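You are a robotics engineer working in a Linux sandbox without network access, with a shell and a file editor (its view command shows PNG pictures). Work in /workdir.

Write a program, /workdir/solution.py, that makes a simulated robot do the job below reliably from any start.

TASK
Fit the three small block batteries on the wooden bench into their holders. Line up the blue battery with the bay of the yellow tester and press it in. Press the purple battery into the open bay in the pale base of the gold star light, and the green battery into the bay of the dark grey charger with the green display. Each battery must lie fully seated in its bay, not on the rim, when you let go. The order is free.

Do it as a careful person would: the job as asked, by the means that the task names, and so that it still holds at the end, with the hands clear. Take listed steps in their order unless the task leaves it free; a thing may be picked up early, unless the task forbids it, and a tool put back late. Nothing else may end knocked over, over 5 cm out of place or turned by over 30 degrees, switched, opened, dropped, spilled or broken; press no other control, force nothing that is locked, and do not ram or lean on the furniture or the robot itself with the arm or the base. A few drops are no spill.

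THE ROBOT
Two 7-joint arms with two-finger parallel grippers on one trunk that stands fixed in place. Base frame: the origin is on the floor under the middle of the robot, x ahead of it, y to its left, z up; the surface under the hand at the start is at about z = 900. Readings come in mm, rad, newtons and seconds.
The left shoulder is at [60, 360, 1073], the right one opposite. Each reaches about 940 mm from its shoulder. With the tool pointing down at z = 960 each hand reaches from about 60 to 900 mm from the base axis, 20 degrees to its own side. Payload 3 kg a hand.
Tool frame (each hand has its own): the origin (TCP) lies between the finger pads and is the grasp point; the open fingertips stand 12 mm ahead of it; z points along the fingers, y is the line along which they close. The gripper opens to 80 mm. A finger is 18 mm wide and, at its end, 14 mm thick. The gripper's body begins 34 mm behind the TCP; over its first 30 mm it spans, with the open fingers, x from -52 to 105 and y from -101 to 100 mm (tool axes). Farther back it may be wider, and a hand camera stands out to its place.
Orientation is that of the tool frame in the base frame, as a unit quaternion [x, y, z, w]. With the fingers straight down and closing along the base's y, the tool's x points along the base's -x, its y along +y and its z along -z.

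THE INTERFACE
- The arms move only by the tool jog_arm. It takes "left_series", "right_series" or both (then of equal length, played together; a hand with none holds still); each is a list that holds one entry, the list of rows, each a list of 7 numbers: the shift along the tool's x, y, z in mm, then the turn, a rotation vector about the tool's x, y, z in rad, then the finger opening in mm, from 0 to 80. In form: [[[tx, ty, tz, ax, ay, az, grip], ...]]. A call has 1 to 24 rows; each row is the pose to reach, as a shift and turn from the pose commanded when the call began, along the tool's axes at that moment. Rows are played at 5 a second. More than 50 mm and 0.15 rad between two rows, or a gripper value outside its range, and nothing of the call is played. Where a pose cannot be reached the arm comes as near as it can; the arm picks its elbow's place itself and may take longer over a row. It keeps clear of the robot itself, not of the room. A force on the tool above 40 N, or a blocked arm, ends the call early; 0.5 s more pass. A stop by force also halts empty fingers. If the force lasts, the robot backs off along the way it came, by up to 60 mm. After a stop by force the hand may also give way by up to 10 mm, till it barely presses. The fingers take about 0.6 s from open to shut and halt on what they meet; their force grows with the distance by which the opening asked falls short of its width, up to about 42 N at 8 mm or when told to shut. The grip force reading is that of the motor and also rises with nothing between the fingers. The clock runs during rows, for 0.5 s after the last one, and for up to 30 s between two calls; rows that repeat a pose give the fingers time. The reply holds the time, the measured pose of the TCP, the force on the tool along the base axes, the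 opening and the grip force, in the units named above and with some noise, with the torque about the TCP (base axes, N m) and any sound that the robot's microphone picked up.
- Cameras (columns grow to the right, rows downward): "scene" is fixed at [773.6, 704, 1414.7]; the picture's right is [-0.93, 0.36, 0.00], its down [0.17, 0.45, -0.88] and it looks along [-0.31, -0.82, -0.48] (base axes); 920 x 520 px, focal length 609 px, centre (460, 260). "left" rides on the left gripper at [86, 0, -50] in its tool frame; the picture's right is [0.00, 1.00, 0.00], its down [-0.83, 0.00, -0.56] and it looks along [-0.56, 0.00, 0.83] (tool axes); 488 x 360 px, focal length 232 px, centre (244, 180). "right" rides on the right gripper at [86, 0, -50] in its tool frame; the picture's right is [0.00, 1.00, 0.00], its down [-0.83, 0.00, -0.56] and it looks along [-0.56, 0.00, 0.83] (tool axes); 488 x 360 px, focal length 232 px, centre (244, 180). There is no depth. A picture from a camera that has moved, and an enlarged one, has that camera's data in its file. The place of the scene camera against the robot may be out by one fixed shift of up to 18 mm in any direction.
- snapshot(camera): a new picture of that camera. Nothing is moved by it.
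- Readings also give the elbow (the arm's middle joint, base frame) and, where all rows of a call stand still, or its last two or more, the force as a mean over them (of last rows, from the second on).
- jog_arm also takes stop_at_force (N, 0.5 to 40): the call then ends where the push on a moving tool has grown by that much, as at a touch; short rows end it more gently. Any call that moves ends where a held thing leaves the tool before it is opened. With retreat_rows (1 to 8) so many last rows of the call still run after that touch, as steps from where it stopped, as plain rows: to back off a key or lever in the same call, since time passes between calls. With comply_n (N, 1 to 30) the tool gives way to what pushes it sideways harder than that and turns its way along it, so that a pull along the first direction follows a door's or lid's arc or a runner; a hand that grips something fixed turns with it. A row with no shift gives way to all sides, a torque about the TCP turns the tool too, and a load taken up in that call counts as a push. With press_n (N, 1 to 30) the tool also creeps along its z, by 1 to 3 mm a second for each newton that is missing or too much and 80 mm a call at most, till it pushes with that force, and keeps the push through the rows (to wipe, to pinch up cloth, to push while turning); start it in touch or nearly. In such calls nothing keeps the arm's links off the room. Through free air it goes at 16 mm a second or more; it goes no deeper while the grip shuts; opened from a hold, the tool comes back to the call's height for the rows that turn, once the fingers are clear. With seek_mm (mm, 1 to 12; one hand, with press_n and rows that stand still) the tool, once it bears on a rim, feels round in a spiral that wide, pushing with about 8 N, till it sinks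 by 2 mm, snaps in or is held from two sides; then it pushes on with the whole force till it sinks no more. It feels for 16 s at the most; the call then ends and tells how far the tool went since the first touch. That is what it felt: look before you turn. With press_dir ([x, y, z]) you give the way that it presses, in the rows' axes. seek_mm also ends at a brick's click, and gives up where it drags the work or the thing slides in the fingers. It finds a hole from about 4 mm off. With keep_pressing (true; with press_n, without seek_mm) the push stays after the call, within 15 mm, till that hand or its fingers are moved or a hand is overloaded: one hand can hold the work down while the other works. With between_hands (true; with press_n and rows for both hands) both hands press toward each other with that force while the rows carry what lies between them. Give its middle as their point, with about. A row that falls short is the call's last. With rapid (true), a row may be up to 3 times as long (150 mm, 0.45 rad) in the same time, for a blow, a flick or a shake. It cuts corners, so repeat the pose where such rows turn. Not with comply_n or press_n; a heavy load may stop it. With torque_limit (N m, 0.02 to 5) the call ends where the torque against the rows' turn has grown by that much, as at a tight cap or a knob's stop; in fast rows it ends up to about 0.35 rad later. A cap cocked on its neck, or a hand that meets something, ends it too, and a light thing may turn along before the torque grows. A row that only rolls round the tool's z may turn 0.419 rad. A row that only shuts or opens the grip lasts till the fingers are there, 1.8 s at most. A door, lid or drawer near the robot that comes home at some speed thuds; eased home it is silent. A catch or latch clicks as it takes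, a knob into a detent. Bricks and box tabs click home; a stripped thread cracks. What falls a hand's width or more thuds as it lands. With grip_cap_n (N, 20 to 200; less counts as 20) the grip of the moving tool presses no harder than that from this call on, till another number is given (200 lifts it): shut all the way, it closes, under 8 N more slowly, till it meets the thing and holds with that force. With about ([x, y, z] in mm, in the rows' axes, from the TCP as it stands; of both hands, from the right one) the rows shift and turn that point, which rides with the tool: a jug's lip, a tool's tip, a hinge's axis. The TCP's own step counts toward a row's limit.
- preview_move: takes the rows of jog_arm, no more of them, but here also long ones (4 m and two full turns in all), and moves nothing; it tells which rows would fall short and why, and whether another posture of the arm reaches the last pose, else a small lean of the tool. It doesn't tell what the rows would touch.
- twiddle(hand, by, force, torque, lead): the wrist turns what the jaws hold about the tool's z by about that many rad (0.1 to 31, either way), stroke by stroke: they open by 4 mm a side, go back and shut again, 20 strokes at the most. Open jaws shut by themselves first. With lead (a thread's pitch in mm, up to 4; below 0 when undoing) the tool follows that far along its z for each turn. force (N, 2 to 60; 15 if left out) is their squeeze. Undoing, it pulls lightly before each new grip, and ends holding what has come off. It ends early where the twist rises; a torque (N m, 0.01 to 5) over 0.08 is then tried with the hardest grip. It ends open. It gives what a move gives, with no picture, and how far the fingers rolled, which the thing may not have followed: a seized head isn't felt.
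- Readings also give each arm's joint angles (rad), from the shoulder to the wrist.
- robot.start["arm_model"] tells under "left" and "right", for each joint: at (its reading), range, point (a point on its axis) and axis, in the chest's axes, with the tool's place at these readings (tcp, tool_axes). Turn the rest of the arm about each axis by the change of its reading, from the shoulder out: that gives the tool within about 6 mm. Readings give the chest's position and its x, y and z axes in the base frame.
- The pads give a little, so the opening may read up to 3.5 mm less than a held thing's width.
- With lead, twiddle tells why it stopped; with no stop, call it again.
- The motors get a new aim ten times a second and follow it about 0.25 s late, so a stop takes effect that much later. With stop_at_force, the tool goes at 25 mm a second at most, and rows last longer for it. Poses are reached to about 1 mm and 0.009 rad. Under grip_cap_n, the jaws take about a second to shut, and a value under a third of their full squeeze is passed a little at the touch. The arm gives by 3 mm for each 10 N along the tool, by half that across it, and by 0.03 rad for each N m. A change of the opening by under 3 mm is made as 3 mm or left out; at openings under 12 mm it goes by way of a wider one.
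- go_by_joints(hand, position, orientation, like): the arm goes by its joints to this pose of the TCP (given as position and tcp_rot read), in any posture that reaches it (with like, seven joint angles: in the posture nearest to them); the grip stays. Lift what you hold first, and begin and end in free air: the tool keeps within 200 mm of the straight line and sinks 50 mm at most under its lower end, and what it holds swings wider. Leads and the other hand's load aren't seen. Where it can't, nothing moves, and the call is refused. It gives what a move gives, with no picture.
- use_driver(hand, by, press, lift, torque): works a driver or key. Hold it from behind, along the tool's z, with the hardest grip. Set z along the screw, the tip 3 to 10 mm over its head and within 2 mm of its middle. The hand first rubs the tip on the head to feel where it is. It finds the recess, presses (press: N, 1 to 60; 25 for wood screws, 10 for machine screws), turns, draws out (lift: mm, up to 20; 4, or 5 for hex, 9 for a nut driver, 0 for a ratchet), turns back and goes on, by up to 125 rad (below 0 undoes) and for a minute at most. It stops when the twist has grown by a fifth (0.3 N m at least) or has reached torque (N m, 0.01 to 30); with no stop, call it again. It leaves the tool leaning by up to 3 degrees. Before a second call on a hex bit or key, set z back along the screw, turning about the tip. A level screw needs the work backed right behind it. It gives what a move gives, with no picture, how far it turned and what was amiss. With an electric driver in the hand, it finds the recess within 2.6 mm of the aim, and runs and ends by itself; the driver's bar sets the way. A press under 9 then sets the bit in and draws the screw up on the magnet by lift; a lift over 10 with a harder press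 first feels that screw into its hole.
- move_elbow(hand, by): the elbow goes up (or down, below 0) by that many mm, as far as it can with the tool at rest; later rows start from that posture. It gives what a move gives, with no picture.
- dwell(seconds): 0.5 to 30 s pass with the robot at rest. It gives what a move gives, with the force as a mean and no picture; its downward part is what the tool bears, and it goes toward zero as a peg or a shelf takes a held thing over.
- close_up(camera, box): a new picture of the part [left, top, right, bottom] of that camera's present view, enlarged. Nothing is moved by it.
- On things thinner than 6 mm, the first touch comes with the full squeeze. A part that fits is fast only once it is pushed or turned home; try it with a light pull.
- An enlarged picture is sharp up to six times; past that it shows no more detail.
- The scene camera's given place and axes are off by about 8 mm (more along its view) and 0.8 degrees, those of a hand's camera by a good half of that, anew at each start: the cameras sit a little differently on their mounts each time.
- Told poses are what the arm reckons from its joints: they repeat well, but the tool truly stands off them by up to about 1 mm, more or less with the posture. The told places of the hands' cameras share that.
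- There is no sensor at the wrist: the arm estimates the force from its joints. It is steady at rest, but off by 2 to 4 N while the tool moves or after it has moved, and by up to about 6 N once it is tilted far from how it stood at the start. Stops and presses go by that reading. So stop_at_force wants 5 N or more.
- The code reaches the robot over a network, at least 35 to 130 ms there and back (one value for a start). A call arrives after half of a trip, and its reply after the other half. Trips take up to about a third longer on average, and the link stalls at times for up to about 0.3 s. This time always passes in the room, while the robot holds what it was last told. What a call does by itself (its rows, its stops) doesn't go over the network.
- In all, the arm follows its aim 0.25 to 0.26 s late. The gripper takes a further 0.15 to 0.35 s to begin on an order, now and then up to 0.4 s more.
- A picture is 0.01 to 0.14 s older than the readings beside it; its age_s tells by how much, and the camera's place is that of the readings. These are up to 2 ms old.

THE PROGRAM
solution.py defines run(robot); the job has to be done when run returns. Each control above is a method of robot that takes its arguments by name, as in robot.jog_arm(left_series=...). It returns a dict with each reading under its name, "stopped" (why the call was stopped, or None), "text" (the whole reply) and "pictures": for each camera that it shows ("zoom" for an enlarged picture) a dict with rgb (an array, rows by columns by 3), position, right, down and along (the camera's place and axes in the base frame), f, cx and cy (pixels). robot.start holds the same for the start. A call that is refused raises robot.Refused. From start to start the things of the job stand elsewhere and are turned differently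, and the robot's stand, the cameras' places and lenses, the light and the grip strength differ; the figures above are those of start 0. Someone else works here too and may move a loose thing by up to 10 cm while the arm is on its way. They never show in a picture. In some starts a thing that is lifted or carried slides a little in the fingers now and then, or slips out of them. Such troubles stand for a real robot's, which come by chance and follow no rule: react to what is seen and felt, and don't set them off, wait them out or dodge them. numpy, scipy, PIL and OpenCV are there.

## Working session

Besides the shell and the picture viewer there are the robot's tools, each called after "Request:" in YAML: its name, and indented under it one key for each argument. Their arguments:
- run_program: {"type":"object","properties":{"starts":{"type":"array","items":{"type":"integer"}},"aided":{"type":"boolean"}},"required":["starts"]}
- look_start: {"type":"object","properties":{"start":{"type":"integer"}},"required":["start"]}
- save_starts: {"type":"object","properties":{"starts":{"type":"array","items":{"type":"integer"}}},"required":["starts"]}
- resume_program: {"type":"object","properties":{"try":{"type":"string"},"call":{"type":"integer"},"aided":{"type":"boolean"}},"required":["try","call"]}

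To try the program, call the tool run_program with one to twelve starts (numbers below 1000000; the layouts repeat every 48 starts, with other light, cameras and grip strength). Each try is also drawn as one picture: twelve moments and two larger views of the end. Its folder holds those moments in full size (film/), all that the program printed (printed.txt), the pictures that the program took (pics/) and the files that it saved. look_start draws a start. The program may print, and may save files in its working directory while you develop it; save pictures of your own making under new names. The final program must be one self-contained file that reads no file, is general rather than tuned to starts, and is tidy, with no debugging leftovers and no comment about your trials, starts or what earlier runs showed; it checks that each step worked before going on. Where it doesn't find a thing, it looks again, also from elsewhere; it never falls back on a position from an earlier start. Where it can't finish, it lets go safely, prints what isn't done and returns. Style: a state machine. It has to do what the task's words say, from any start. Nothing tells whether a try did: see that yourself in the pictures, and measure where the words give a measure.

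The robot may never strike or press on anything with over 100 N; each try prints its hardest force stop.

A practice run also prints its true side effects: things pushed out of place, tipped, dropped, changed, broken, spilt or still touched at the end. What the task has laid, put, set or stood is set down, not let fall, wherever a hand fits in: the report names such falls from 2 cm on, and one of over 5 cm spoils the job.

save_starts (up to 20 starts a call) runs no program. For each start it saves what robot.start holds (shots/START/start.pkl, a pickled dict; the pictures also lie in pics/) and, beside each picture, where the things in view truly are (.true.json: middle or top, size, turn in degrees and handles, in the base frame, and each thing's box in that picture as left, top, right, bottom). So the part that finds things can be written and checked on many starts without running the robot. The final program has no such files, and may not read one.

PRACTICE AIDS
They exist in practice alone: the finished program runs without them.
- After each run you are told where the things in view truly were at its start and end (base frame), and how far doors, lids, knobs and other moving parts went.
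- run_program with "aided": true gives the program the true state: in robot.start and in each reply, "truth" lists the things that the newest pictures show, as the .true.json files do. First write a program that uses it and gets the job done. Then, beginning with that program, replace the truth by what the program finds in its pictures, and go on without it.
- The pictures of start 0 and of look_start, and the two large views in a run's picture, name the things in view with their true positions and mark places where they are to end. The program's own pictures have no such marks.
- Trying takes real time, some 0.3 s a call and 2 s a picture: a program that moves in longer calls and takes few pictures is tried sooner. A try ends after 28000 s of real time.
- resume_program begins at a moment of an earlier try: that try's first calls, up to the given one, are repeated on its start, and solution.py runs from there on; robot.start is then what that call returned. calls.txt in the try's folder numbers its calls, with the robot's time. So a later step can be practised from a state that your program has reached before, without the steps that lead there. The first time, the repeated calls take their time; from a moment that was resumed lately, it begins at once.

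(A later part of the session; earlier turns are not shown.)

Request:
run_program:
  starts: [202,208,215,225,231,237,199,200,203,219]

```text
start 202: the program ran to its end; ended at 322 s after 183 calls; force stops 0; side effects: none; picture: runs/017_start202/film.png
truly, at the start (base frame, mm): rechargeable battery middle [539.0, 25.0, 908.0], turned 101.0 degrees; battery tester bay top [853.0, 200.0, 930.0], turned -90.0 degrees; rechargeable battery middle [581.0, -395.0, 908.0], turned -16.0 degrees; star light battery bay top [843.0, -295.0, 922.0], turned -90.0 degrees; rechargeable battery middle [817.0, 77.0, 908.0], turned -38.0 degrees; battery charger bay top [830.0, -10.0, 932.0], turned -90.0 degrees; battery tester test key middle [762.0, 200.0, 931.0], slid to -0.0 (shut 0.0, open 2.0); battery tester middle [808.0, 200.0, 921.0], turned -90.0 degrees; battery charger middle [810.0, -10.0, 922.0], turned -90.0 degrees; star marquee light power switch middle [833.0, -390.0, 923.0], slid to -0.0 (shut 0.0, open 2.0); star marquee light middle [878.0, -330.0, 1075.0], turned -90.0 degrees; star light battery lid middle [881.0, -295.0, 954.0], turned to 85.0 degrees (shut 0.0, open 85.0); hire bench second drawer middle [701.0, -143.0, 797.0], slid to 0.0 (shut 0.0, open 320.0); bubble machine power switch middle [938.0, 460.0, 1103.0], slid to -0.0 (shut 0.0, open 2.0)
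truly, at the end (base frame, mm): rechargeable battery middle [854.0, 199.0, 939.0], turned -90.0 degrees; battery tester bay top [853.0, 199.0, 930.0], turned -90.0 degrees; rechargeable battery middle [843.0, -296.0, 931.0], turned -90.0 degrees; star light battery bay top [843.0, -295.0, 922.0], turned -90.0 degrees; rechargeable battery middle [830.0, -10.0, 941.0], turned -90.0 degrees; battery charger bay top [830.0, -10.0, 932.0], turned -90.0 degrees; bubble mix beaker middle [618.0, 600.0, 970.0], turned 180.0 degrees; battery tester test key middle [762.0, 200.0, 931.0], slid to -0.0 (shut 0.0, open 2.0)
truly, parts that move: battery tester test key slides from 0 (shut) to 2 (open) mm: -0 at the start, -0 to -0 on the way, -0 at the end; star marquee light power switch slides from 0 (shut) to 2 (open) mm: -0 at the start, -0 to -0 on the way, -0 at the end; star light battery lid turns from 0 (shut) to 85 (open) degrees: 85 at the start, 85 to 85 on the way, 85 at the end; hire bench second drawer slides from 0 (shut) to 320 (open) mm: 0 at the start, 0 to 0 on the way, 0 at the end; bubble machine power switch slides from 0 (shut) to 2 (open) mm: -0 at the start, -0 to -0 on the way, -0 at the end; bubble wand wheel turns from 0 (shut) to 360 (open) degrees: 0 at the start, 0 to 0 on the way, 0 at the end; hire bench first drawer slides from 0 (shut) to 320 (open) mm: 0 at the start, 0 to 0 on the way, 0 at the end; mirror ball globe turns from 0 (shut) to 360 (open) degrees: -0 at the start, -0 to -0 on the way, -0 at the end

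start 208: the program ran to its end; ended at 393 s after 202 calls; force stops 0; side effects: none; picture: runs/017_start208/film.png
truly, at the start (base frame, mm): rechargeable battery middle [549.0, 425.0, 908.0], turned 92.0 degrees; battery tester bay top [853.0, 250.0, 930.0], turned -90.0 degrees; rechargeable battery middle [859.0, -96.0, 908.0], turned -26.0 degrees; star light battery bay top [843.0, -245.0, 922.0], turned -90.0 degrees; rechargeable battery middle [553.0, 108.0, 908.0], turned -1.0 degrees; battery charger bay top [830.0, 40.0, 932.0], turned -90.0 degrees; star light battery lid middle [880.0, -245.0, 954.0], turned to 85.0 degrees (shut 0.0, open 85.0); star marquee light middle [878.0, -280.0, 1075.0], turned -90.0 degrees; battery tester test key middle [762.0, 250.0, 931.0], slid to -0.0 (shut 0.0, open 2.0); star marquee light power switch middle [833.0, -340.0, 923.0], slid to -0.0 (shut 0.0, open 2.0); hire bench second drawer middle [701.0, -93.0, 797.0], slid to 0.0 (shut 0.0, open 320.0); battery tester middle [808.0, 250.0, 921.0], turned -90.0 degrees; battery charger middle [810.0, 40.0, 922.0], turned -90.0 degrees; bubble machine power switch middle [938.0, 510.0, 1103.0], slid to -0.0 (shut 0.0, open 2.0); bubble wand wheel middle [873.0, 570.0, 1060.0], turned to 0.0 degrees (shut 0.0, open 360.0); bubble mix beaker middle [618.0, 650.0, 970.0], turned 180.0 degrees
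truly, at the end (base frame, mm): rechargeable battery middle [853.0, 249.0, 939.0], turned -90.0 degrees; battery tester bay top [853.0, 249.0, 930.0], turned -90.0 degrees; rechargeable battery middle [843.0, -245.0, 931.0], turned -90.0 degrees; star light battery bay top [843.0, -246.0, 922.0], turned -90.0 degrees; rechargeable battery middle [831.0, 39.0, 941.0], turned -90.0 degrees; battery charger bay top [830.0, 39.0, 932.0], turned -91.0 degrees; bubble mix beaker middle [618.0, 650.0, 970.0], turned 180.0 degrees; battery tester test key middle [762.0, 250.0, 931.0], slid to -0.0 (shut 0.0, open 2.0)
truly, parts that move: star light battery lid turns from 0 (shut) to 85 (open) degrees: 85 at the start, 85 to 85 on the way, 85 at the end; battery tester test key slides from 0 (shut) to 2 (open) mm: -0 at the start, -0 to -0 on the way, -0 at the end; star marquee light power switch slides from 0 (shut) to 2 (open) mm: -0 at the start, -0 to -0 on the way, -0 at the end; hire bench second drawer slides from 0 (shut) to 320 (open) mm: 0 at the start, 0 to 0 on the way, 0 at the end; bubble machine power switch slides from 0 (shut) to 2 (open) mm: -0 at the start, -0 to -0 on the way, -0 at the end; bubble wand wheel turns from 0 (shut) to 360 (open) degrees: 0 at the start, 0 to 0 on the way, 0 at the end; hire bench first drawer slides from 0 (shut) to 320 (open) mm: 0 at the start, 0 to 0 on the way, 0 at the end; mirror ball globe turns from 0 (shut) to 360 (open) degrees: -0 at the start, -0 to -0 on the way, -0 at the end

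start 215: the program ran to its end; ended at 558 s after 284 calls; force stops 0; side effects: none; picture: runs/017_start215/film.png
truly, at the start (base frame, mm): rechargeable battery middle [880.0, 93.0, 908.0], turned 178.0 degrees; battery tester bay top [903.0, 200.0, 930.0], turned -90.0 degrees; rechargeable battery middle [653.0, 12.0, 908.0], turned -137.0 degrees; star light battery bay top [893.0, -295.0, 922.0], turned -90.0 degrees; rechargeable battery middle [687.0, -65.0, 908.0], turned 149.0 degrees; battery charger bay top [880.0, -10.0, 932.0], turned -90.0 degrees; battery tester test key middle [812.0, 200.0, 931.0], slid to -0.0 (shut 0.0, open 2.0); star marquee light power switch middle [883.0, -390.0, 923.0], slid to -0.0 (shut 0.0, open 2.0); star marquee light middle [928.0, -330.0, 1075.0], turned -90.0 degrees; star light battery lid middle [931.0, -295.0, 954.0], turned to 85.0 degrees (shut 0.0, open 85.0); battery tester middle [858.0, 200.0, 921.0], turned -90.0 degrees
truly, at the end (base frame, mm): rechargeable battery middle [904.0, 199.0, 939.0], turned -90.0 degrees; battery tester bay top [903.0, 199.0, 930.0], turned -91.0 degrees; rechargeable battery middle [894.0, -295.0, 931.0], turned -90.0 degrees; star light battery bay top [893.0, -295.0, 922.0], turned -90.0 degrees; rechargeable battery middle [881.0, -10.0, 941.0], turned -90.0 degrees; battery charger bay top [880.0, -10.0, 932.0], turned -90.0 degrees; bubble mix beaker middle [668.0, 600.0, 970.0], turned 180.0 degrees
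truly, parts that move: battery tester test key slides from 0 (shut) to 2 (open) mm: -0 at the start, -0 to -0 on the way, -0 at the end; star marquee light power switch slides from 0 (shut) to 2 (open) mm: -0 at the start, -0 to -0 on the way, -0 at the end; star light battery lid turns from 0 (shut) to 85 (open) degrees: 85 at the start, 85 to 85 on the way, 85 at the end; hire bench first drawer slides from 0 (shut) to 320 (open) mm: 0 at the start, 0 to 0 on the way, 0 at the end; bubble machine power switch slides from 0 (shut) to 2 (open) mm: -0 at the start, -0 to -0 on the way, -0 at the end; bubble wand wheel turns from 0 (shut) to 360 (open) degrees: 0 at the start, 0 to 0 on the way, 0 at the end; hire bench second drawer slides from 0 (shut) to 320 (open) mm: 0 at the start, 0 to 0 on the way, 0 at the end

start 225: the program ran to its end; ended at 432 s after 218 calls; force stops 0; side effects: none; picture: runs/017_start225/film.png
truly, at the start (base frame, mm): rechargeable battery middle [578.0, 454.0, 908.0], turned -8.0 degrees; battery tester bay top [853.0, 250.0, 930.0], turned -90.0 degrees; rechargeable battery middle [638.0, -344.0, 908.0], turned 57.0 degrees; star light battery bay top [843.0, -245.0, 922.0], turned -90.0 degrees; rechargeable battery middle [859.0, -57.0, 908.0], turned 69.0 degrees; battery charger bay top [830.0, 40.0, 932.0], turned -90.0 degrees; star marquee light middle [878.0, -280.0, 1075.0], turned -90.0 degrees; battery tester test key middle [762.0, 250.0, 931.0], slid to -0.0 (shut 0.0, open 2.0); star light battery lid middle [880.0, -245.0, 954.0], turned to 85.0 degrees (shut 0.0, open 85.0); star marquee light power switch middle [833.0, -340.0, 923.0], slid to -0.0 (shut 0.0, open 2.0); battery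 tester middle [808.0, 250.0, 921.0], turned -90.0 degrees
truly, at the end (base frame, mm): rechargeable battery middle [854.0, 249.0, 939.0], turned -90.0 degrees; battery tester bay top [853.0, 249.0, 930.0], turned -90.0 degrees; rechargeable battery middle [843.0, -245.0, 931.0], turned -90.0 degrees; star light battery bay top [843.0, -245.0, 922.0], turned -90.0 degrees; rechargeable battery middle [830.0, 39.0, 941.0], turned -90.0 degrees; battery charger bay top [830.0, 39.0, 932.0], turned -90.0 degrees; bubble mix beaker middle [618.0, 650.0, 970.0], turned 180.0 degrees; battery tester test key middle [762.0, 250.0, 931.0], slid to -0.0 (shut 0.0, open 2.0)
truly, parts that move: battery tester test key slides from 0 (shut) to 2 (open) mm: -0 at the start, -0 to -0 on the way, -0 at the end; star light battery lid turns from 0 (shut) to 85 (open) degrees: 85 at the start, 85 to 85 on the way, 85 at the end; star marquee light power switch slides from 0 (shut) to 2 (open) mm: -0 at the start, -0 to -0 on the way, -0 at the end; bubble machine power switch slides from 0 (shut) to 2 (open) mm: -0 at the start, -0 to -0 on the way, -0 at the end; hire bench first drawer slides from 0 (shut) to 320 (open) mm: 0 at the start, 0 to 0 on the way, 0 at the end; bubble wand wheel turns from 0 (shut) to 360 (open) degrees: 0 at the start, 0 to 0 on the way, 0 at the end; hire bench second drawer slides from 0 (shut) to 320 (open) mm: 0 at the start, 0 to 0 on the way, 0 at the end; mirror ball globe turns from 0 (shut) to 360 (open) degrees: -0 at the start, -0 to -0 on the way, -0 at the end

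start 231: the program ran to its end; ended at 360 s after 192 calls; force stops 1, the hardest at 40 N; side effects: none; picture: runs/017_start231/film.png
truly, at the start (base frame, mm): rechargeable battery middle [797.0, 22.0, 908.0], turned 9.0 degrees; battery tester bay top [803.0, 150.0, 930.0], turned -90.0 degrees; rechargeable battery middle [584.0, -12.0, 908.0], turned 33.0 degrees; star light battery bay top [793.0, -345.0, 922.0], turned -90.0 degrees; rechargeable battery middle [577.0, -143.0, 908.0], turned 38.0 degrees; battery charger bay top [780.0, -60.0, 932.0], turned -90.0 degrees; battery tester test key middle [712.0, 150.0, 931.0], slid to -0.0 (shut 0.0, open 2.0); bubble wand wheel middle [823.0, 470.0, 1060.0], turned to 0.0 degrees (shut 0.0, open 360.0); battery tester middle [758.0, 150.0, 921.0], turned -90.0 degrees; star marquee light middle [828.0, -380.0, 1075.0], turned -90.0 degrees; bubble feed cup middle [793.0, 470.0, 951.0], turned 180.0 degrees; bubble mix beaker middle [568.0, 550.0, 970.0], turned 180.0 degrees; star light battery lid middle [830.0, -345.0, 954.0], turned to 85.0 degrees (shut 0.0, open 85.0); star marquee light power switch middle [783.0, -440.0, 923.0], slid to -0.0 (shut 0.0, open 2.0); bubble machine middle [848.0, 470.0, 1000.0], turned -90.0 degrees
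truly, at the end (base frame, mm): rechargeable battery middle [804.0, 149.0, 939.0], turned -90.0 degrees; battery tester bay top [803.0, 150.0, 930.0], turned -90.0 degrees; rechargeable battery middle [794.0, -345.0, 931.0], turned -90.0 degrees; star light battery bay top [793.0, -346.0, 922.0], turned -90.0 degrees; rechargeable battery middle [780.0, -61.0, 941.0], turned -90.0 degrees; battery charger bay top [780.0, -61.0, 932.0], turned -91.0 degrees; star marquee light power switch middle [783.0, -441.0, 923.0], slid to -0.0 (shut 0.0, open 2.0); battery tester test key middle [712.0, 150.0, 931.0], slid to -0.0 (shut 0.0, open 2.0); star marquee light middle [828.0, -381.0, 1075.0], turned -90.0 degrees; hire bench first drawer middle [651.0, 342.0, 797.0], slid to 0.0 (shut 0.0, open 320.0); star light battery lid middle [830.0, -346.0, 954.0], turned to 85.0 degrees (shut 0.0, open 85.0)
truly, parts that move: battery tester test key slides from 0 (shut) to 2 (open) mm: -0 at the start, -0 to -0 on the way, -0 at the end; bubble wand wheel turns from 0 (shut) to 360 (open) degrees: 0 at the start, 0 to 0 on the way, 0 at the end; star light battery lid turns from 0 (shut) to 85 (open) degrees: 85 at the start, 85 to 85 on the way, 85 at the end; star marquee light power switch slides from 0 (shut) to 2 (open) mm: -0 at the start, -0 to -0 on the way, -0 at the end; hire bench second drawer slides from 0 (shut) to 320 (open) mm: 0 at the start, 0 to 0 on the way, 0 at the end; mirror ball power switch slides from 0 (shut) to 2 (open) mm: -0 at the start, -0 to -0 on the way, -0 at the end; mirror ball globe turns from 0 (shut) to 360 (open) degrees: -0 at the start, -0 to -0 on the way, -0 at the end; hire bench first drawer slides from 0 (shut) to 320 (open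) mm: 0 at the start, 0 to 0 on the way, 0 at the end

start 237: the program ran to its end; ended at 89 s after 49 calls; force stops 0; side effects: none; picture: runs/017_start237/film.png
truly, at the start (base frame, mm): rechargeable battery middle [868.0, 155.0, 908.0], turned 123.0 degrees; battery tester bay top [853.0, 250.0, 930.0], turned -90.0 degrees; rechargeable battery middle [548.0, -91.0, 908.0], turned -164.0 degrees; star light battery bay top [843.0, -245.0, 922.0], turned -90.0 degrees; rechargeable battery middle [669.0, -188.0, 908.0], turned 147.0 degrees; battery charger bay top [830.0, 40.0, 932.0], turned -90.0 degrees; star marquee light middle [878.0, -280.0, 1075.0], turned -90.0 degrees; star marquee light power switch middle [833.0, -340.0, 923.0], slid to -0.0 (shut 0.0, open 2.0); star light battery lid middle [880.0, -245.0, 954.0], turned to 85.0 degrees (shut 0.0, open 85.0); battery tester test key middle [762.0, 250.0, 931.0], slid to -0.0 (shut 0.0, open 2.0); hire bench second drawer middle [701.0, -93.0, 797.0], slid to 0.0 (shut 0.0, open 320.0); battery charger middle [810.0, 40.0, 922.0], turned -90.0 degrees
truly, at the end (base frame, mm): rechargeable battery middle [938.0, 87.0, 908.0], turned 121.0 degrees; battery tester bay top [853.0, 250.0, 930.0], turned -90.0 degrees; rechargeable battery middle [548.0, -91.0, 908.0], turned -164.0 degrees; star light battery bay top [843.0, -245.0, 922.0], turned -90.0 degrees; rechargeable battery middle [669.0, -188.0, 908.0], turned 147.0 degrees; battery charger bay top [830.0, 40.0, 932.0], turned -90.0 degrees; bubble mix beaker middle [618.0, 650.0, 970.0], turned 180.0 degrees; battery tester test key middle [762.0, 250.0, 931.0], slid to -0.0 (shut 0.0, open 2.0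)
truly, parts that move: star marquee light power switch slides from 0 (shut) to 2 (open) mm: -0 at the start, -0 to -0 on the way, -0 at the end; star light battery lid turns from 0 (shut) to 85 (open) degrees: 85 at the start, 85 to 85 on the way, 85 at the end; battery tester test key slides from 0 (shut) to 2 (open) mm: -0 at the start, -0 to -0 on the way, -0 at the end; hire bench second drawer slides from 0 (shut) to 320 (open) mm: 0 at the start, 0 to 0 on the way, 0 at the end; hire bench first drawer slides from 0 (shut) to 320 (open) mm: 0 at the start, 0 to 0 on the way, 0 at the end; bubble wand wheel turns from 0 (shut) to 360 (open) degrees: 0 at the start, 0 to 0 on the way, 0 at the end; mirror ball globe turns from 0 (shut) to 360 (open) degrees: -0 at the start, -0 to -0 on the way, -0 at the end; mirror ball power switch slides from 0 (shut) to 2 (open) mm: -0 at the start, -0 to -0 on the way, -0 at the end
Not done: the blue battery is not seated in the yellow tester; every try to grip and fit it failed.
Not done: the green battery is not seated in the charger; every try to grip and fit it failed.
Not done: the purple battery is not seated in the star light; every try to grip and fit it failed.

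start 199: the program ran to its end; ended at 294 s after 160 calls; force stops 0; side effects: none; picture: runs/017_start199/film.png
truly, at the start (base frame, mm): rechargeable battery middle [614.0, 76.0, 908.0], turned -122.0 degrees; battery tester bay top [853.0, 200.0, 930.0], turned -90.0 degrees; rechargeable battery middle [746.0, -261.0, 908.0], turned -162.0 degrees; star light battery bay top [843.0, -295.0, 922.0], turned -90.0 degrees; rechargeable battery middle [780.0, -132.0, 908.0], turned -97.0 degrees; battery charger bay top [830.0, -10.0, 932.0], turned -90.0 degrees; battery tester test key middle [762.0, 200.0, 931.0], slid to -0.0 (shut 0.0, open 2.0); battery tester middle [808.0, 200.0, 921.0], turned -90.0 degrees; battery charger middle [810.0, -10.0, 922.0], turned -90.0 degrees; star marquee light middle [878.0, -330.0, 1075.0], turned -90.0 degrees; star marquee light power switch middle [833.0, -390.0, 923.0], slid to -0.0 (shut 0.0, open 2.0); bubble machine power switch middle [938.0, 460.0, 1103.0], slid to -0.0 (shut 0.0, open 2.0); star light battery lid middle [881.0, -295.0, 954.0], turned to 85.0 degrees (shut 0.0, open 85.0); bubble wand wheel middle [873.0, 520.0, 1060.0], turned to 0.0 degrees (shut 0.0, open 360.0)
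truly, at the end (base frame, mm): rechargeable battery middle [853.0, 199.0, 939.0], turned -90.0 degrees; battery tester bay top [853.0, 199.0, 930.0], turned -90.0 degrees; rechargeable battery middle [843.0, -296.0, 931.0], turned -90.0 degrees; star light battery bay top [843.0, -295.0, 922.0], turned -90.0 degrees; rechargeable battery middle [831.0, -10.0, 941.0], turned -90.0 degrees; battery charger bay top [830.0, -10.0, 932.0], turned -90.0 degrees; bubble mix beaker middle [618.0, 600.0, 970.0], turned 180.0 degrees; battery tester test key middle [762.0, 200.0, 931.0], slid to -0.0 (shut 0.0, open 2.0)
truly, parts that move: battery tester test key slides from 0 (shut) to 2 (open) mm: -0 at the start, -0 to -0 on the way, -0 at the end; star marquee light power switch slides from 0 (shut) to 2 (open) mm: -0 at the start, -0 to -0 on the way, -0 at the end; bubble machine power switch slides from 0 (shut) to 2 (open) mm: -0 at the start, -0 to -0 on the way, -0 at the end; star light battery lid turns from 0 (shut) to 85 (open) degrees: 85 at the start, 85 to 85 on the way, 85 at the end; bubble wand wheel turns from 0 (shut) to 360 (open) degrees: 0 at the start, 0 to 0 on the way, 0 at the end; hire bench first drawer slides from 0 (shut) to 320 (open) mm: 0 at the start, 0 to 0 on the way, 0 at the end; hire bench second drawer slides from 0 (shut) to 320 (open) mm: 0 at the start, 0 to 0 on the way, 0 at the end; mirror ball power switch slides from 0 (shut) to 2 (open) mm: -0 at the start, -0 to -0 on the way, -0 at the end

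start 200: the program ran to its end; ended at 354 s after 194 calls; force stops 0; side effects: none; picture: runs/017_start200/film.png
truly, at the start (base frame, mm): rechargeable battery middle [544.0, 397.0, 908.0], turned 2.0 degrees; battery tester bay top [853.0, 250.0, 930.0], turned -90.0 degrees; rechargeable battery middle [571.0, -239.0, 908.0], turned 127.0 degrees; star light battery bay top [843.0, -245.0, 922.0], turned -90.0 degrees; rechargeable battery middle [822.0, 138.0, 908.0], turned -20.0 degrees; battery charger bay top [830.0, 40.0, 932.0], turned -90.0 degrees; battery tester test key middle [762.0, 250.0, 931.0], slid to -0.0 (shut 0.0, open 2.0); battery tester middle [808.0, 250.0, 921.0], turned -90.0 degrees
truly, at the end (base frame, mm): rechargeable battery middle [854.0, 249.0, 939.0], turned -91.0 degrees; battery tester bay top [854.0, 249.0, 930.0], turned -91.0 degrees; rechargeable battery middle [843.0, -245.0, 931.0], turned -90.0 degrees; star light battery bay top [843.0, -246.0, 922.0], turned -90.0 degrees; rechargeable battery middle [831.0, 38.0, 941.0], turned -90.0 degrees; battery charger bay top [831.0, 39.0, 932.0], turned -91.0 degrees; bubble mix beaker middle [618.0, 650.0, 970.0], turned 180.0 degrees; battery tester test key middle [763.0, 250.0, 931.0], slid to -0.0 (shut 0.0, open 2.0)
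truly, parts that move: battery tester test key slides from 0 (shut) to 2 (open) mm: -0 at the start, -0 to -0 on the way, -0 at the end; bubble machine power switch slides from 0 (shut) to 2 (open) mm: -0 at the start, -0 to -0 on the way, -0 at the end; hire bench first drawer slides from 0 (shut) to 320 (open) mm: 0 at the start, 0 to 0 on the way, 0 at the end; bubble wand wheel turns from 0 (shut) to 360 (open) degrees: 0 at the start, 0 to 0 on the way, 0 at the end; hire bench second drawer slides from 0 (shut) to 320 (open) mm: 0 at the start, 0 to 0 on the way, 0 at the end; star light battery lid turns from 0 (shut) to 85 (open) degrees: 85 at the start, 85 to 85 on the way, 85 at the end; star marquee light power switch slides from 0 (shut) to 2 (open) mm: -0 at the start, -0 to -0 on the way, -0 at the end; mirror ball globe turns from 0 (shut) to 360 (open) degrees: -0 at the start, -0 to -0 on the way, -0 at the end

start 203: the program ran to its end; ended at 354 s after 189 calls; force stops 0; side effects: none; picture: runs/017_start203/film.png
truly, at the start (base frame, mm): rechargeable battery middle [809.0, 289.0, 908.0], turned -164.0 degrees; battery tester bay top [853.0, 200.0, 930.0], turned -90.0 degrees; rechargeable battery middle [682.0, 32.0, 908.0], turned 168.0 degrees; star light battery bay top [843.0, -295.0, 922.0], turned -90.0 degrees; rechargeable battery middle [635.0, -157.0, 908.0], turned -169.0 degrees; battery charger bay top [830.0, -10.0, 932.0], turned -90.0 degrees; battery tester test key middle [762.0, 200.0, 931.0], slid to -0.0 (shut 0.0, open 2.0); battery tester middle [808.0, 200.0, 921.0], turned -90.0 degrees; star marquee light middle [878.0, -330.0, 1075.0], turned -90.0 degrees; star light battery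 lid middle [881.0, -295.0, 954.0], turned to 85.0 degrees (shut 0.0, open 85.0); star marquee light power switch middle [833.0, -390.0, 923.0], slid to -0.0 (shut 0.0, open 2.0); bubble machine power switch middle [938.0, 460.0, 1103.0], slid to -0.0 (shut 0.0, open 2.0)
truly, at the end (base frame, mm): rechargeable battery middle [853.0, 199.0, 939.0], turned -90.0 degrees; battery tester bay top [853.0, 200.0, 930.0], turned -90.0 degrees; rechargeable battery middle [843.0, -296.0, 931.0], turned -90.0 degrees; star light battery bay top [843.0, -295.0, 922.0], turned -90.0 degrees; rechargeable battery middle [830.0, -10.0, 941.0], turned -90.0 degrees; battery charger bay top [830.0, -10.0, 932.0], turned -90.0 degrees; battery tester test key middle [762.0, 200.0, 931.0], slid to -0.0 (shut 0.0, open 2.0)
truly, parts that move: battery tester test key slides from 0 (shut) to 2 (open) mm: -0 at the start, -0 to -0 on the way, -0 at the end; star light battery lid turns from 0 (shut) to 85 (open) degrees: 85 at the start, 85 to 85 on the way, 85 at the end; star marquee light power switch slides from 0 (shut) to 2 (open) mm: -0 at the start, -0 to -0 on the way, -0 at the end; bubble machine power switch slides from 0 (shut) to 2 (open) mm: -0 at the start, -0 to -0 on the way, -0 at the end; bubble wand wheel turns from 0 (shut) to 360 (open) degrees: 0 at the start, 0 to 0 on the way, 0 at the end; hire bench first drawer slides from 0 (shut) to 320 (open) mm: 0 at the start, 0 to 0 on the way, 0 at the end; hire bench second drawer slides from 0 (shut) to 320 (open) mm: 0 at the start, 0 to 0 on the way, 0 at the end; mirror ball globe turns from 0 (shut) to 360 (open) degrees: -0 at the start, -0 to -0 on the way, -0 at the end

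start 219: the program ran to its end; ended at 515 s after 277 calls; force stops 0; side effects: none; picture: runs/017_start219/film.png
truly, at the start (base frame, mm): rechargeable battery middle [838.0, 338.0, 908.0], turned -26.0 degrees; battery tester bay top [853.0, 250.0, 930.0], turned -90.0 degrees; rechargeable battery middle [618.0, -171.0, 908.0], turned 141.0 degrees; star light battery bay top [843.0, -245.0, 922.0], turned -90.0 degrees; rechargeable battery middle [553.0, -7.0, 908.0], turned -143.0 degrees; battery charger bay top [830.0, 40.0, 932.0], turned -90.0 degrees; battery tester test key middle [762.0, 250.0, 931.0], slid to -0.0 (shut 0.0, open 2.0); star marquee light middle [878.0, -280.0, 1075.0], turned -90.0 degrees; battery tester middle [808.0, 250.0, 921.0], turned -90.0 degrees; bubble wand wheel middle [873.0, 570.0, 1060.0], turned to 0.0 degrees (shut 0.0, open 360.0); bubble machine power switch middle [938.0, 510.0, 1103.0], slid to -0.0 (shut 0.0, open 2.0); star marquee light power switch middle [833.0, -340.0, 923.0], slid to -0.0 (shut 0.0, open 2.0); star light battery lid middle [880.0, -245.0, 954.0], turned to 85.0 degrees (shut 0.0, open 85.0); bubble mix beaker middle [618.0, 650.0, 970.0], turned 180.0 degrees; bubble feed cup middle [843.0, 570.0, 951.0], turned 180.0 degrees; hire bench first drawer middle [701.0, 442.0, 797.0], slid to 0.0 (shut 0.0, open 320.0)
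truly, at the end (base frame, mm): rechargeable battery middle [853.0, 249.0, 939.0], turned -90.0 degrees; battery tester bay top [853.0, 249.0, 930.0], turned -90.0 degrees; rechargeable battery middle [843.0, -245.0, 931.0], turned -90.0 degrees; star light battery bay top [843.0, -245.0, 922.0], turned -90.0 degrees; rechargeable battery middle [831.0, 39.0, 941.0], turned -91.0 degrees; battery charger bay top [831.0, 38.0, 932.0], turned -91.0 degrees; battery tester test key middle [762.0, 250.0, 931.0], slid to -0.0 (shut 0.0, open 2.0)
truly, parts that move: battery tester test key slides from 0 (shut) to 2 (open) mm: -0 at the start, -0 to -0 on the way, -0 at the end; bubble wand wheel turns from 0 (shut) to 360 (open) degrees: 0 at the start, 0 to 0 on the way, 0 at the end; bubble machine power switch slides from 0 (shut) to 2 (open) mm: -0 at the start, -0 to -0 on the way, -0 at the end; star marquee light power switch slides from 0 (shut) to 2 (open) mm: -0 at the start, -0 to -0 on the way, -0 at the end; star light battery lid turns from 0 (shut) to 85 (open) degrees: 85 at the start, 85 to 85 on the way, 85 at the end; hire bench first drawer slides from 0 (shut) to 320 (open) mm: 0 at the start, 0 to 0 on the way, 0 at the end; hire bench second drawer slides from 0 (shut) to 320 (open) mm: 0 at the start, 0 to 0 on the way, 0 at the end; mirror ball globe turns from 0 (shut) to 360 (open) degrees: -0 at the start, -0 to -0 on the way, -0 at the end
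```

```bash
cd /workdir; python sm.py 'runs/017_*'; grep -h UNTWIST runs/017_*/log.txt | cut -c1-150 | head -8
```

```text
017_start199 SURVEY |BLUE L P A G C (stop) <('stopped in row 10 (left hand): the held t> REC w L FIT |GREEN L bay? P A G C line ins chk |PURPLE LAY FIT |rev fin u1
017_start200 SURVEY bay? |BLUE L LAY L P A bat? w L FIT |GREEN LAY FIT |PURPLE LAY FIT |rev fin u0
017_start202 SURVEY |BLUE L LAY FIT |GREEN LAY FIT |PURPLE LAY L P A G C line ins (stop) bat? line ins chk |rev fin u1
017_start203 SURVEY |BLUE LAY FIT |GREEN LAY L P A G C line ins (stop) notseated line ins (stop) notseated line ins chk |PURPLE LAY FIT |rev fin u0
017_start208 SURVEY bay? |BLUE LAY FIT |GREEN LAY FIT |PURPLE LAY LAY FIT |rev fin u1
017_start215 SURVEY |BLUE L P A G lay (stop) <('stopped in row 4 (left hand): the held th> REC w LAY FIT |GREEN L P A G lay (stop) <('stopped in row 6 (right hand): the held t> REC w L P A G lay (stop) <('stopped in row 5 (right hand): the held t> REC w L P A G lay (stop) <('stopped in row 13 (right hand): the held > REC w L L P A G C (stop) <('stopped in row 8 (right hand): the held t> REC w L FIT |PURPLE L P A G lay (stop) <('stopped in row 5 (right hand): the held t> REC w L LAY FIT |rev fin u0
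017_start219 SURVEY |BLUE L P A G lay (stop) <('stopped in row 11 (left hand): the held t> REC w L P A G C (stop) <('stopped in row 6 (left hand): the held th> REC w L FIT |GREEN L P A G lay (stop) <('stopped in row 21 (right hand): the held > REC w L P A G C line ins (stop) <('stopped in row 4 (left hand): the held th> REC w ok notseated P A G C line ins notseated line ins notseated line lay set w FIT |PURPLE LAY FIT |rev fin u u2
017_start225 SURVEY bay? |BLUE LAY FIT |GREEN L P A G lay (stop) <('stopped in row 24 (right hand): the held > REC w LAY FIT |PURPLE L P A G lay (stop) <('stopped in row 10 (right hand): the held > REC w L P A G lay (stop) <('stopped in row 23 (right hand): the held > REC w FIT |rev fin u1
017_start231 SURVEY |BLUE L P A G lay set (stop) w FIT |GREEN LAY FIT |PURPLE L P A G (stop) w L P A G lay set (stop) w FIT |rev fin u2
017_start237 SURVEY bay? |BLUE L P A bat? w L L P |GREEN { L <NoWay()> REC w }* L |PURPLE { L <NoWay()> REC w }* L |BLUE { L P }* L |rev fin u0
   UNTWIST left [-2.3  0.7  2.5  2.3 -0.4  1.5  0.3] [-0.6 -0.6  0.4  2.3  0.2  1.4 -0.3] [ 449.6  379.8 1189.6  180.    -0.1]
   UNTWIST left [-2.3  0.7  2.5  2.3 -0.4  1.5  0.4] [-0.6 -0.6  0.4  2.3  0.2  1.4 -0.3] [ 449.9  379.8 1189.4  179.9    0. ]
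   UNTWIST left [-2.3  0.7  2.5  2.3 -0.4  1.5  0.3] [-0.4 -0.6  0.3  2.3  0.2  1.4 -0.2] [ 450.1  380.1 1190.1  180.2   -0. ]
   UNTWIST left [-2.3  0.7  2.5  2.3 -0.4  1.5  0.3] [-0.4 -0.6  0.3  2.3  0.2  1.4 -0.2] [ 450.   379.7 1189.8  179.8   -0.1]
   UNTWIST left [-2.3  0.7  2.5  2.3 -0.4  1.5  0.3] [-0.4 -0.6  0.3  2.3  0.2  1.4 -0.2] [ 450.   380.2 1190.1  180.2    0. ]
   UNTWIST left [-2.3  0.7  2.5  2.3 -0.4  1.5  0.3] [-0.2 -0.5  0.1  2.3  0.1  1.4 -0.1] [ 449.7  379.6 1190.4  179.9   -0.1]
   UNTWIST left [-2.3  0.7  2.5  2.3 -0.4  1.5  0.3] [-0.6 -0.6  0.4  2.3  0.2  1.4 -0.3] [ 449.8  380.1 1189.9  179.8    0.2]
   UNTWIST right [-2.3  0.7  2.5  2.3 -0.4  1.5  0.3] [-0.2 -0.5  0.1  2.3  0.1  1.4 -0.1] [ 449.8 -379.8 1190.6 -180.2   -0.1]
```

```bash
cd /workdir && ls && wc -l p1_vision.py p2_motion.py p3_job.py
```

```text
__pycache__
build.sh
collect.py
dev_tail.py
ds.py
final.py
fitdev.py
kin.py
lay.py
lib0.py
lib1.py
mont.py
mrun.py
p1_vision.py
p2_motion.py
p3_job.py
pics
rp.py
runs
shots
sm.py
solution.py
start0
t1.py
t10.py
t11.py
t12.py
t13.py
t14.py
t15.py
t16.py
t17.py
t18.py
t19.py
t2.py
t20.py
t3.py
t4.py
t5.py
t6.py
t7.py
t8.py
t9.py
tab.py
v
vis.py
vt.py
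x_geom.py
  383 p1_vision.py
  241 p2_motion.py
  509 p3_job.py
 1133 total
```

```bash
cd /workdir && cat p2_motion.py
```

```text
# ---------------------------------------------------------------- the arms
#
# A stance is (x, y, z, yaw, tilt) of the TCP.  The yaw is the heading of the tool's x, the camera's
# side, and the tilt leans the fingers that way, about the line along which they close.

WORK_TILT = 42          # reaches the far bays, clears the lid and has the camera look down
LOOK_TILT = 20          # has what is straight below in view, with the wrist well bent
TRAVEL_HEIGHT = BENCH + 150
HOVER = 30              # the last stretch above a grip is upright, and the hand looks from its top
TOUCH = 9               # newtons that end a slow move
GIVE = np.array([0.15, 0.15, 0.3])      # of the arm along the tool's axes, in mm for each newton


class Hindered(Exception):
    """A move was refused, was stopped or fell short, or its load slipped out."""


class NoWay(Hindered):
    """No clear way in reach leads to the goal."""


def tool_pose(stances):
    stances = np.asarray(stances, float)
    yaw, tilt = np.radians(stances[..., 3]), np.radians(stances[..., 4])
    x = np.stack([np.cos(tilt) * np.cos(yaw), np.cos(tilt) * np.sin(yaw), np.sin(tilt)], -1)
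    z = np.stack([np.sin(tilt) * np.cos(yaw), np.sin(tilt) * np.sin(yaw), -np.cos(tilt)], -1)
    poses = np.zeros((*stances.shape[:-1], 4, 4))
    poses[..., :3, :] = np.stack([x, np.cross(z, x), z, stances[..., :3]], -1)
    poses[..., 3, 3] = 1
    return poses


def raised(stance, by):
    return np.asarray(stance, float) + (0, 0, by, 0, 0)


def tip_drop(tilt):
    """How far the fingers' lowest corner lies below the TCP."""
    return 12.1 * np.cos(np.radians(tilt)) + 9 * np.abs(np.sin(np.radians(tilt)))


def camera_ahead(tilt):
    return (tool_pose([0, 0, 0, 0, tilt]) @ CAMERA_MOUNT)[0, 3]


def in_steps(way, shift, angle):
    """The stances along straight lines through those of the way, in steps of that size at most."""
    stances = []
    for start, end in zip(way, way[1:]):
        change = np.subtract(end, start)
        count = int(np.ceil(max(norm(change[:3]) / shift, norm(change[3:]) / angle, 1)))
        stances += list(np.linspace(start, end, count + 1)[1:])
    return np.array(stances)


class Hand:
    """One arm, with its gripper and its camera."""

    def __init__(self, robot, side):
        self.robot, self.side = robot, side
        self.outward = 1 if side == 'left' else -1
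        self.shoulder = np.add(robot.start['chest position'], robot.start['arm_model'][side]['point'][0])
        self.rest = np.array([450, 380 * self.outward, BENCH + 290, 180 * self.outward, 0], float)
        self.lens = robot.start['pictures'][side]
        self.mount, self.calibrated = CAMERA_MOUNT, False
        self.opening = 80
        self.read(robot.start)
        self.adopt(self.measured)

    def read(self, reply):
        axes = Rotation.from_quat(reply[self.side + '_tcp_rot']).as_matrix()
        self.measured = frame(reply[self.side + '_position'], axes)
        self.width = reply[self.side + '_gripper_width']
        self.squeeze = reply[self.side + '_gripper_force']
        self.joints = np.array(reply[self.side + '_joint angles'])

    def adopt(self, tool):
        """Reckon the next move from this pose of the tool."""
        tilt = np.degrees(np.arctan2(tool[2, 0], -tool[2, 2]))
        self.tool, self.stance = tool, self.wound([*tool[:3, 3], heading(tool, 1) + 90, tilt])

    def holds(self):
        return self.opening == 0 and self.width > 10 and self.squeeze > 5

    def twisted(self):
        """Whether the upper arm or the forearm has rolled far, on its way to a joint's end."""
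        return np.abs(self.joints[[2, 4]]).max() > 1.1

    def bearing(self, points):
        offset = np.asarray(points)[..., :2] - self.shoulder[:2]
        return np.degrees(np.arctan2(offset[..., 1], offset[..., 0]))

    def wound(self, stances):
        """The stances with their yaw on the turn that the last joint's range covers."""
        stances = np.array(stances, float)
        middle = self.bearing(stances) + 135 * self.outward
        stances[..., 3] = middle + wrap(stances[..., 3] - middle)
        return stances

    def slack(self, stances):
        """How much farther the arm could stretch."""
        fingers = tool_pose(stances)[..., :3, 2]
        arm = np.asarray(stances)[..., :3] - 207 * fingers - self.shoulder
        return 712 - np.hypot(np.sum(arm * fingers, -1), norm(np.cross(arm, fingers), axis=-1) - 88)

    def leeway(self, stances):
        """What is left of the arm's stretch (mm) or of the last joint's range (degrees), the lesser."""
        twist = np.asarray(stances)[..., 3] - self.bearing(stances) - 135 * self.outward
        return np.minimum(self.slack(stances), 158 - np.abs(twist))

    def drawn_in(self, stance):
        """The stance, brought as much nearer to the shoulder as it takes to reach it with ease."""
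        stance = np.array(stance, float)
        inward = self.shoulder[:2] - stance[:2]
        stance[:2] += 1.1 * max(10 - self.slack(stance), 0) * inward / norm(inward)
        return stance

    def ask(self, control, **arguments):
        try:
            return control(**arguments)
        except self.robot.Refused as refusal:
            raise Hindered(refusal) from refusal

    def call(self, control, steps, **options):
        rows = [[*map(float, six), self.opening] for six in steps]
        return self.ask(control, **{self.side + '_series': [rows]}, **options)

    def reaches(self, way):
        """Whether the robot's own preview finds the whole way in reach."""
        steps = [np.zeros(6)]
        for tool in tool_pose(in_steps([self.stance, *way], 1000, 80)):
            six = step_between(self.tool, tool)
            other = np.r_[six[:3], six[3:] * (1 - 2 * np.pi / max(norm(six[3:]), 1e-6))]
            steps.append(min(six, other, key=lambda option: norm(option - steps[-1])))
        try:
            return 'fall short' not in self.call(self.robot.preview_move, steps[1:25])['text']
        except Hindered:
            return False

    def play(self, tools, **options):
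        """Jog through poses of the tool; gives why the hand was stopped, if it was."""
        tools = [self.tool @ step(step_between(self.tool, tools[0]) / 2), *tools]
        for part in np.array_split(tools, (len(tools) + 23) // 24):
            reply = self.call(self.robot.jog_arm, [step_between(self.tool, tool) for tool in part], **options)
            self.read(reply)
            miss = step_between(part[-1], self.measured)
            self.adopt(self.measured if reply['stopped'] or norm(miss[:3]) > 3 else part[-1])
            if reply['stopped'] or norm(miss[:3]) > 12 or norm(miss[3:]) > 0.08:
                return reply['stopped'] or 'fell short'
        return None

    def move(self, *way):
        """Go through the stances, more gently with a load, and come to rest at the last."""
        pace = (25, 6) if self.opening == 0 else (42, 8)
        trouble = self.play(tool_pose(in_steps([self.stance, *way, way[-1]], *pace)))
        if trouble:
            raise Hindered(trouble)

    def feel(self, stance, pace):
        """Go slowly toward a stance, by `pace` mm a row; gives whether nothing stopped the hand."""
        return not self.play(tool_pose(in_steps([self.stance, stance, stance], pace, 3)), stop_at_force=TOUCH)

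    def untwist(self):
        """From near the resting place, go there by the joints, in a posture like the first one."""
        rest = tool_pose(self.rest)
        self.read(self.ask(self.robot.go_by_joints, hand=self.side, position=rest[:3, 3].tolist(),
                           orientation=Rotation.from_matrix(rest[:3, :3]).as_quat().tolist(),
                           like=list(self.robot.start[self.side + '_joint angles'])))
        self.adopt(self.measured)

    def grip(self, opening):
        self.opening = float(opening)
        self.read(self.call(self.robot.jog_arm, np.zeros((3, 6))))

    def press_down(self, force):
        """Press straight down with that force, then ease the arm off it."""
        down = -self.tool[2, :3]
        self.call(self.robot.jog_arm, np.zeros((14, 6)), press_n=force, press_dir=down.tolist())
        self.read(self.call(self.robot.jog_arm, [np.r_[-down * GIVE * force * 0.7, 0, 0, 0]] * 2))
        self.adopt(self.measured)

    def look(self):
        """A wide view.  The first clear sight of the open fingers calibrates the camera."""
        picture = self.robot.snapshot(camera=self.side)['pictures'][self.side]
        mount = calibrate(picture) if not self.calibrated and self.opening == 80 else None
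        if mount is not None:
            self.mount, self.calibrated = mount, True
        return View(picture, self.mount)

    def look_at(self, point, half):
        """An enlarged view that shows `half` mm round a point."""
        camera = Camera(self.tool @ self.mount, self.lens)
        limit = np.array([self.lens['cx'], self.lens['cy']])
        size = limit * np.clip(half * camera.scale(point) / limit[1], 1 / 6, 1)
        middle = np.clip(camera.project(point), size, 2 * limit - size)
        box = [int(edge) for edge in (*(middle - size), *(middle + size))]
        view = View(self.robot.close_up(camera=self.side, box=box)['pictures']['zoom'], self.mount)
        self.adopt(view.tool)
        return view


# ---------------------------------------------------------------- room for the hand

def hand_points(shut, opened, load=None):
    """Points on the underside of the hand, its fingers between two openings, and on a battery in it."""
    inner, outer = shut / 2, opened / 2
    layers = [(-14, 14, 0, 101, -34), (-31, 31, 0, 101, -50),                   # body
              (-52, -52, 0, 45, -50), (-52, -52, 0, 45, -90),                   # box on its back
              (31, 104, 0, 22, -56), (118, 118, 0, 22, -77),                    # camera
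              (-9, 9, inner, outer + 14, 12), (-9, 9, inner, outer + 14, -5),   # fingers
              (-10, 10, inner + 8, outer + 21, -14), (-11, 11, inner + 12, outer + 27, -23)]
    points = [(x, side * y, z) for x0, x1, y0, y1, z in layers for side in (-1, 1)
              for x in np.linspace(x0, x1, int(np.ceil((x1 - x0) / 16)) + 1)
              for y in np.linspace(y0, y1, int(np.ceil((y1 - y0) / 13)) + 1)]
    return np.array(points if load is None else [*points, *place(load, CORNERS * (BODY + (2 * TERMINALS, 0, 0)))])


def clearance(stances, points, obstacles):
    """For each stance, the least gap between the points and the boxes (pose, low corner, high corner)."""
    tools, gaps = tool_pose(stances), np.full(np.shape(stances)[:-1], 50.0)
    for pose, low, high in obstacles:
        local = place(inv(pose) @ tools, points)
        gaps = np.minimum(gaps, np.maximum(low - local, local - high).max(-1).min(-1))
    return gaps


def find_ways(hand, start, goal, points, obstacles, lowest):
    """Clear ways up, across at `lowest` or higher, and down to the goal; the lowest first."""
    goal = hand.wound(goal)
    ends = sorted((start[:2], goal[:2]), key=lambda end: norm(end - hand.shoulder[:2]))
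    turning_spots = [*ends, None] if abs(goal[3] - start[3]) > 50 else [None, *ends]
    for height, spot in product(max(start[2], goal[2], lowest) + np.arange(0, 151, 15), turning_spots):
        first, last = (raised(end, min(height - end[2], HOVER)) for end in (start, goal))
        turning = [] if spot is None else [np.r_[spot, end[2:]] for end in (start, goal)]
        across = [hand.drawn_in(raised(stance, height - stance[2])) for stance in (start, *turning, goal)]
        stances = in_steps([first, *across, last], 25, 12)
        aside = np.minimum(*(norm((stances - end)[:, [0, 1, 3, 4]], axis=1) for end in (start, goal)))
        if hand.leeway(stances).min() > 0 and np.all(clearance(stances, points, obstacles)[aside > 1] > 5):
            yield [first, *across, last, goal]
```

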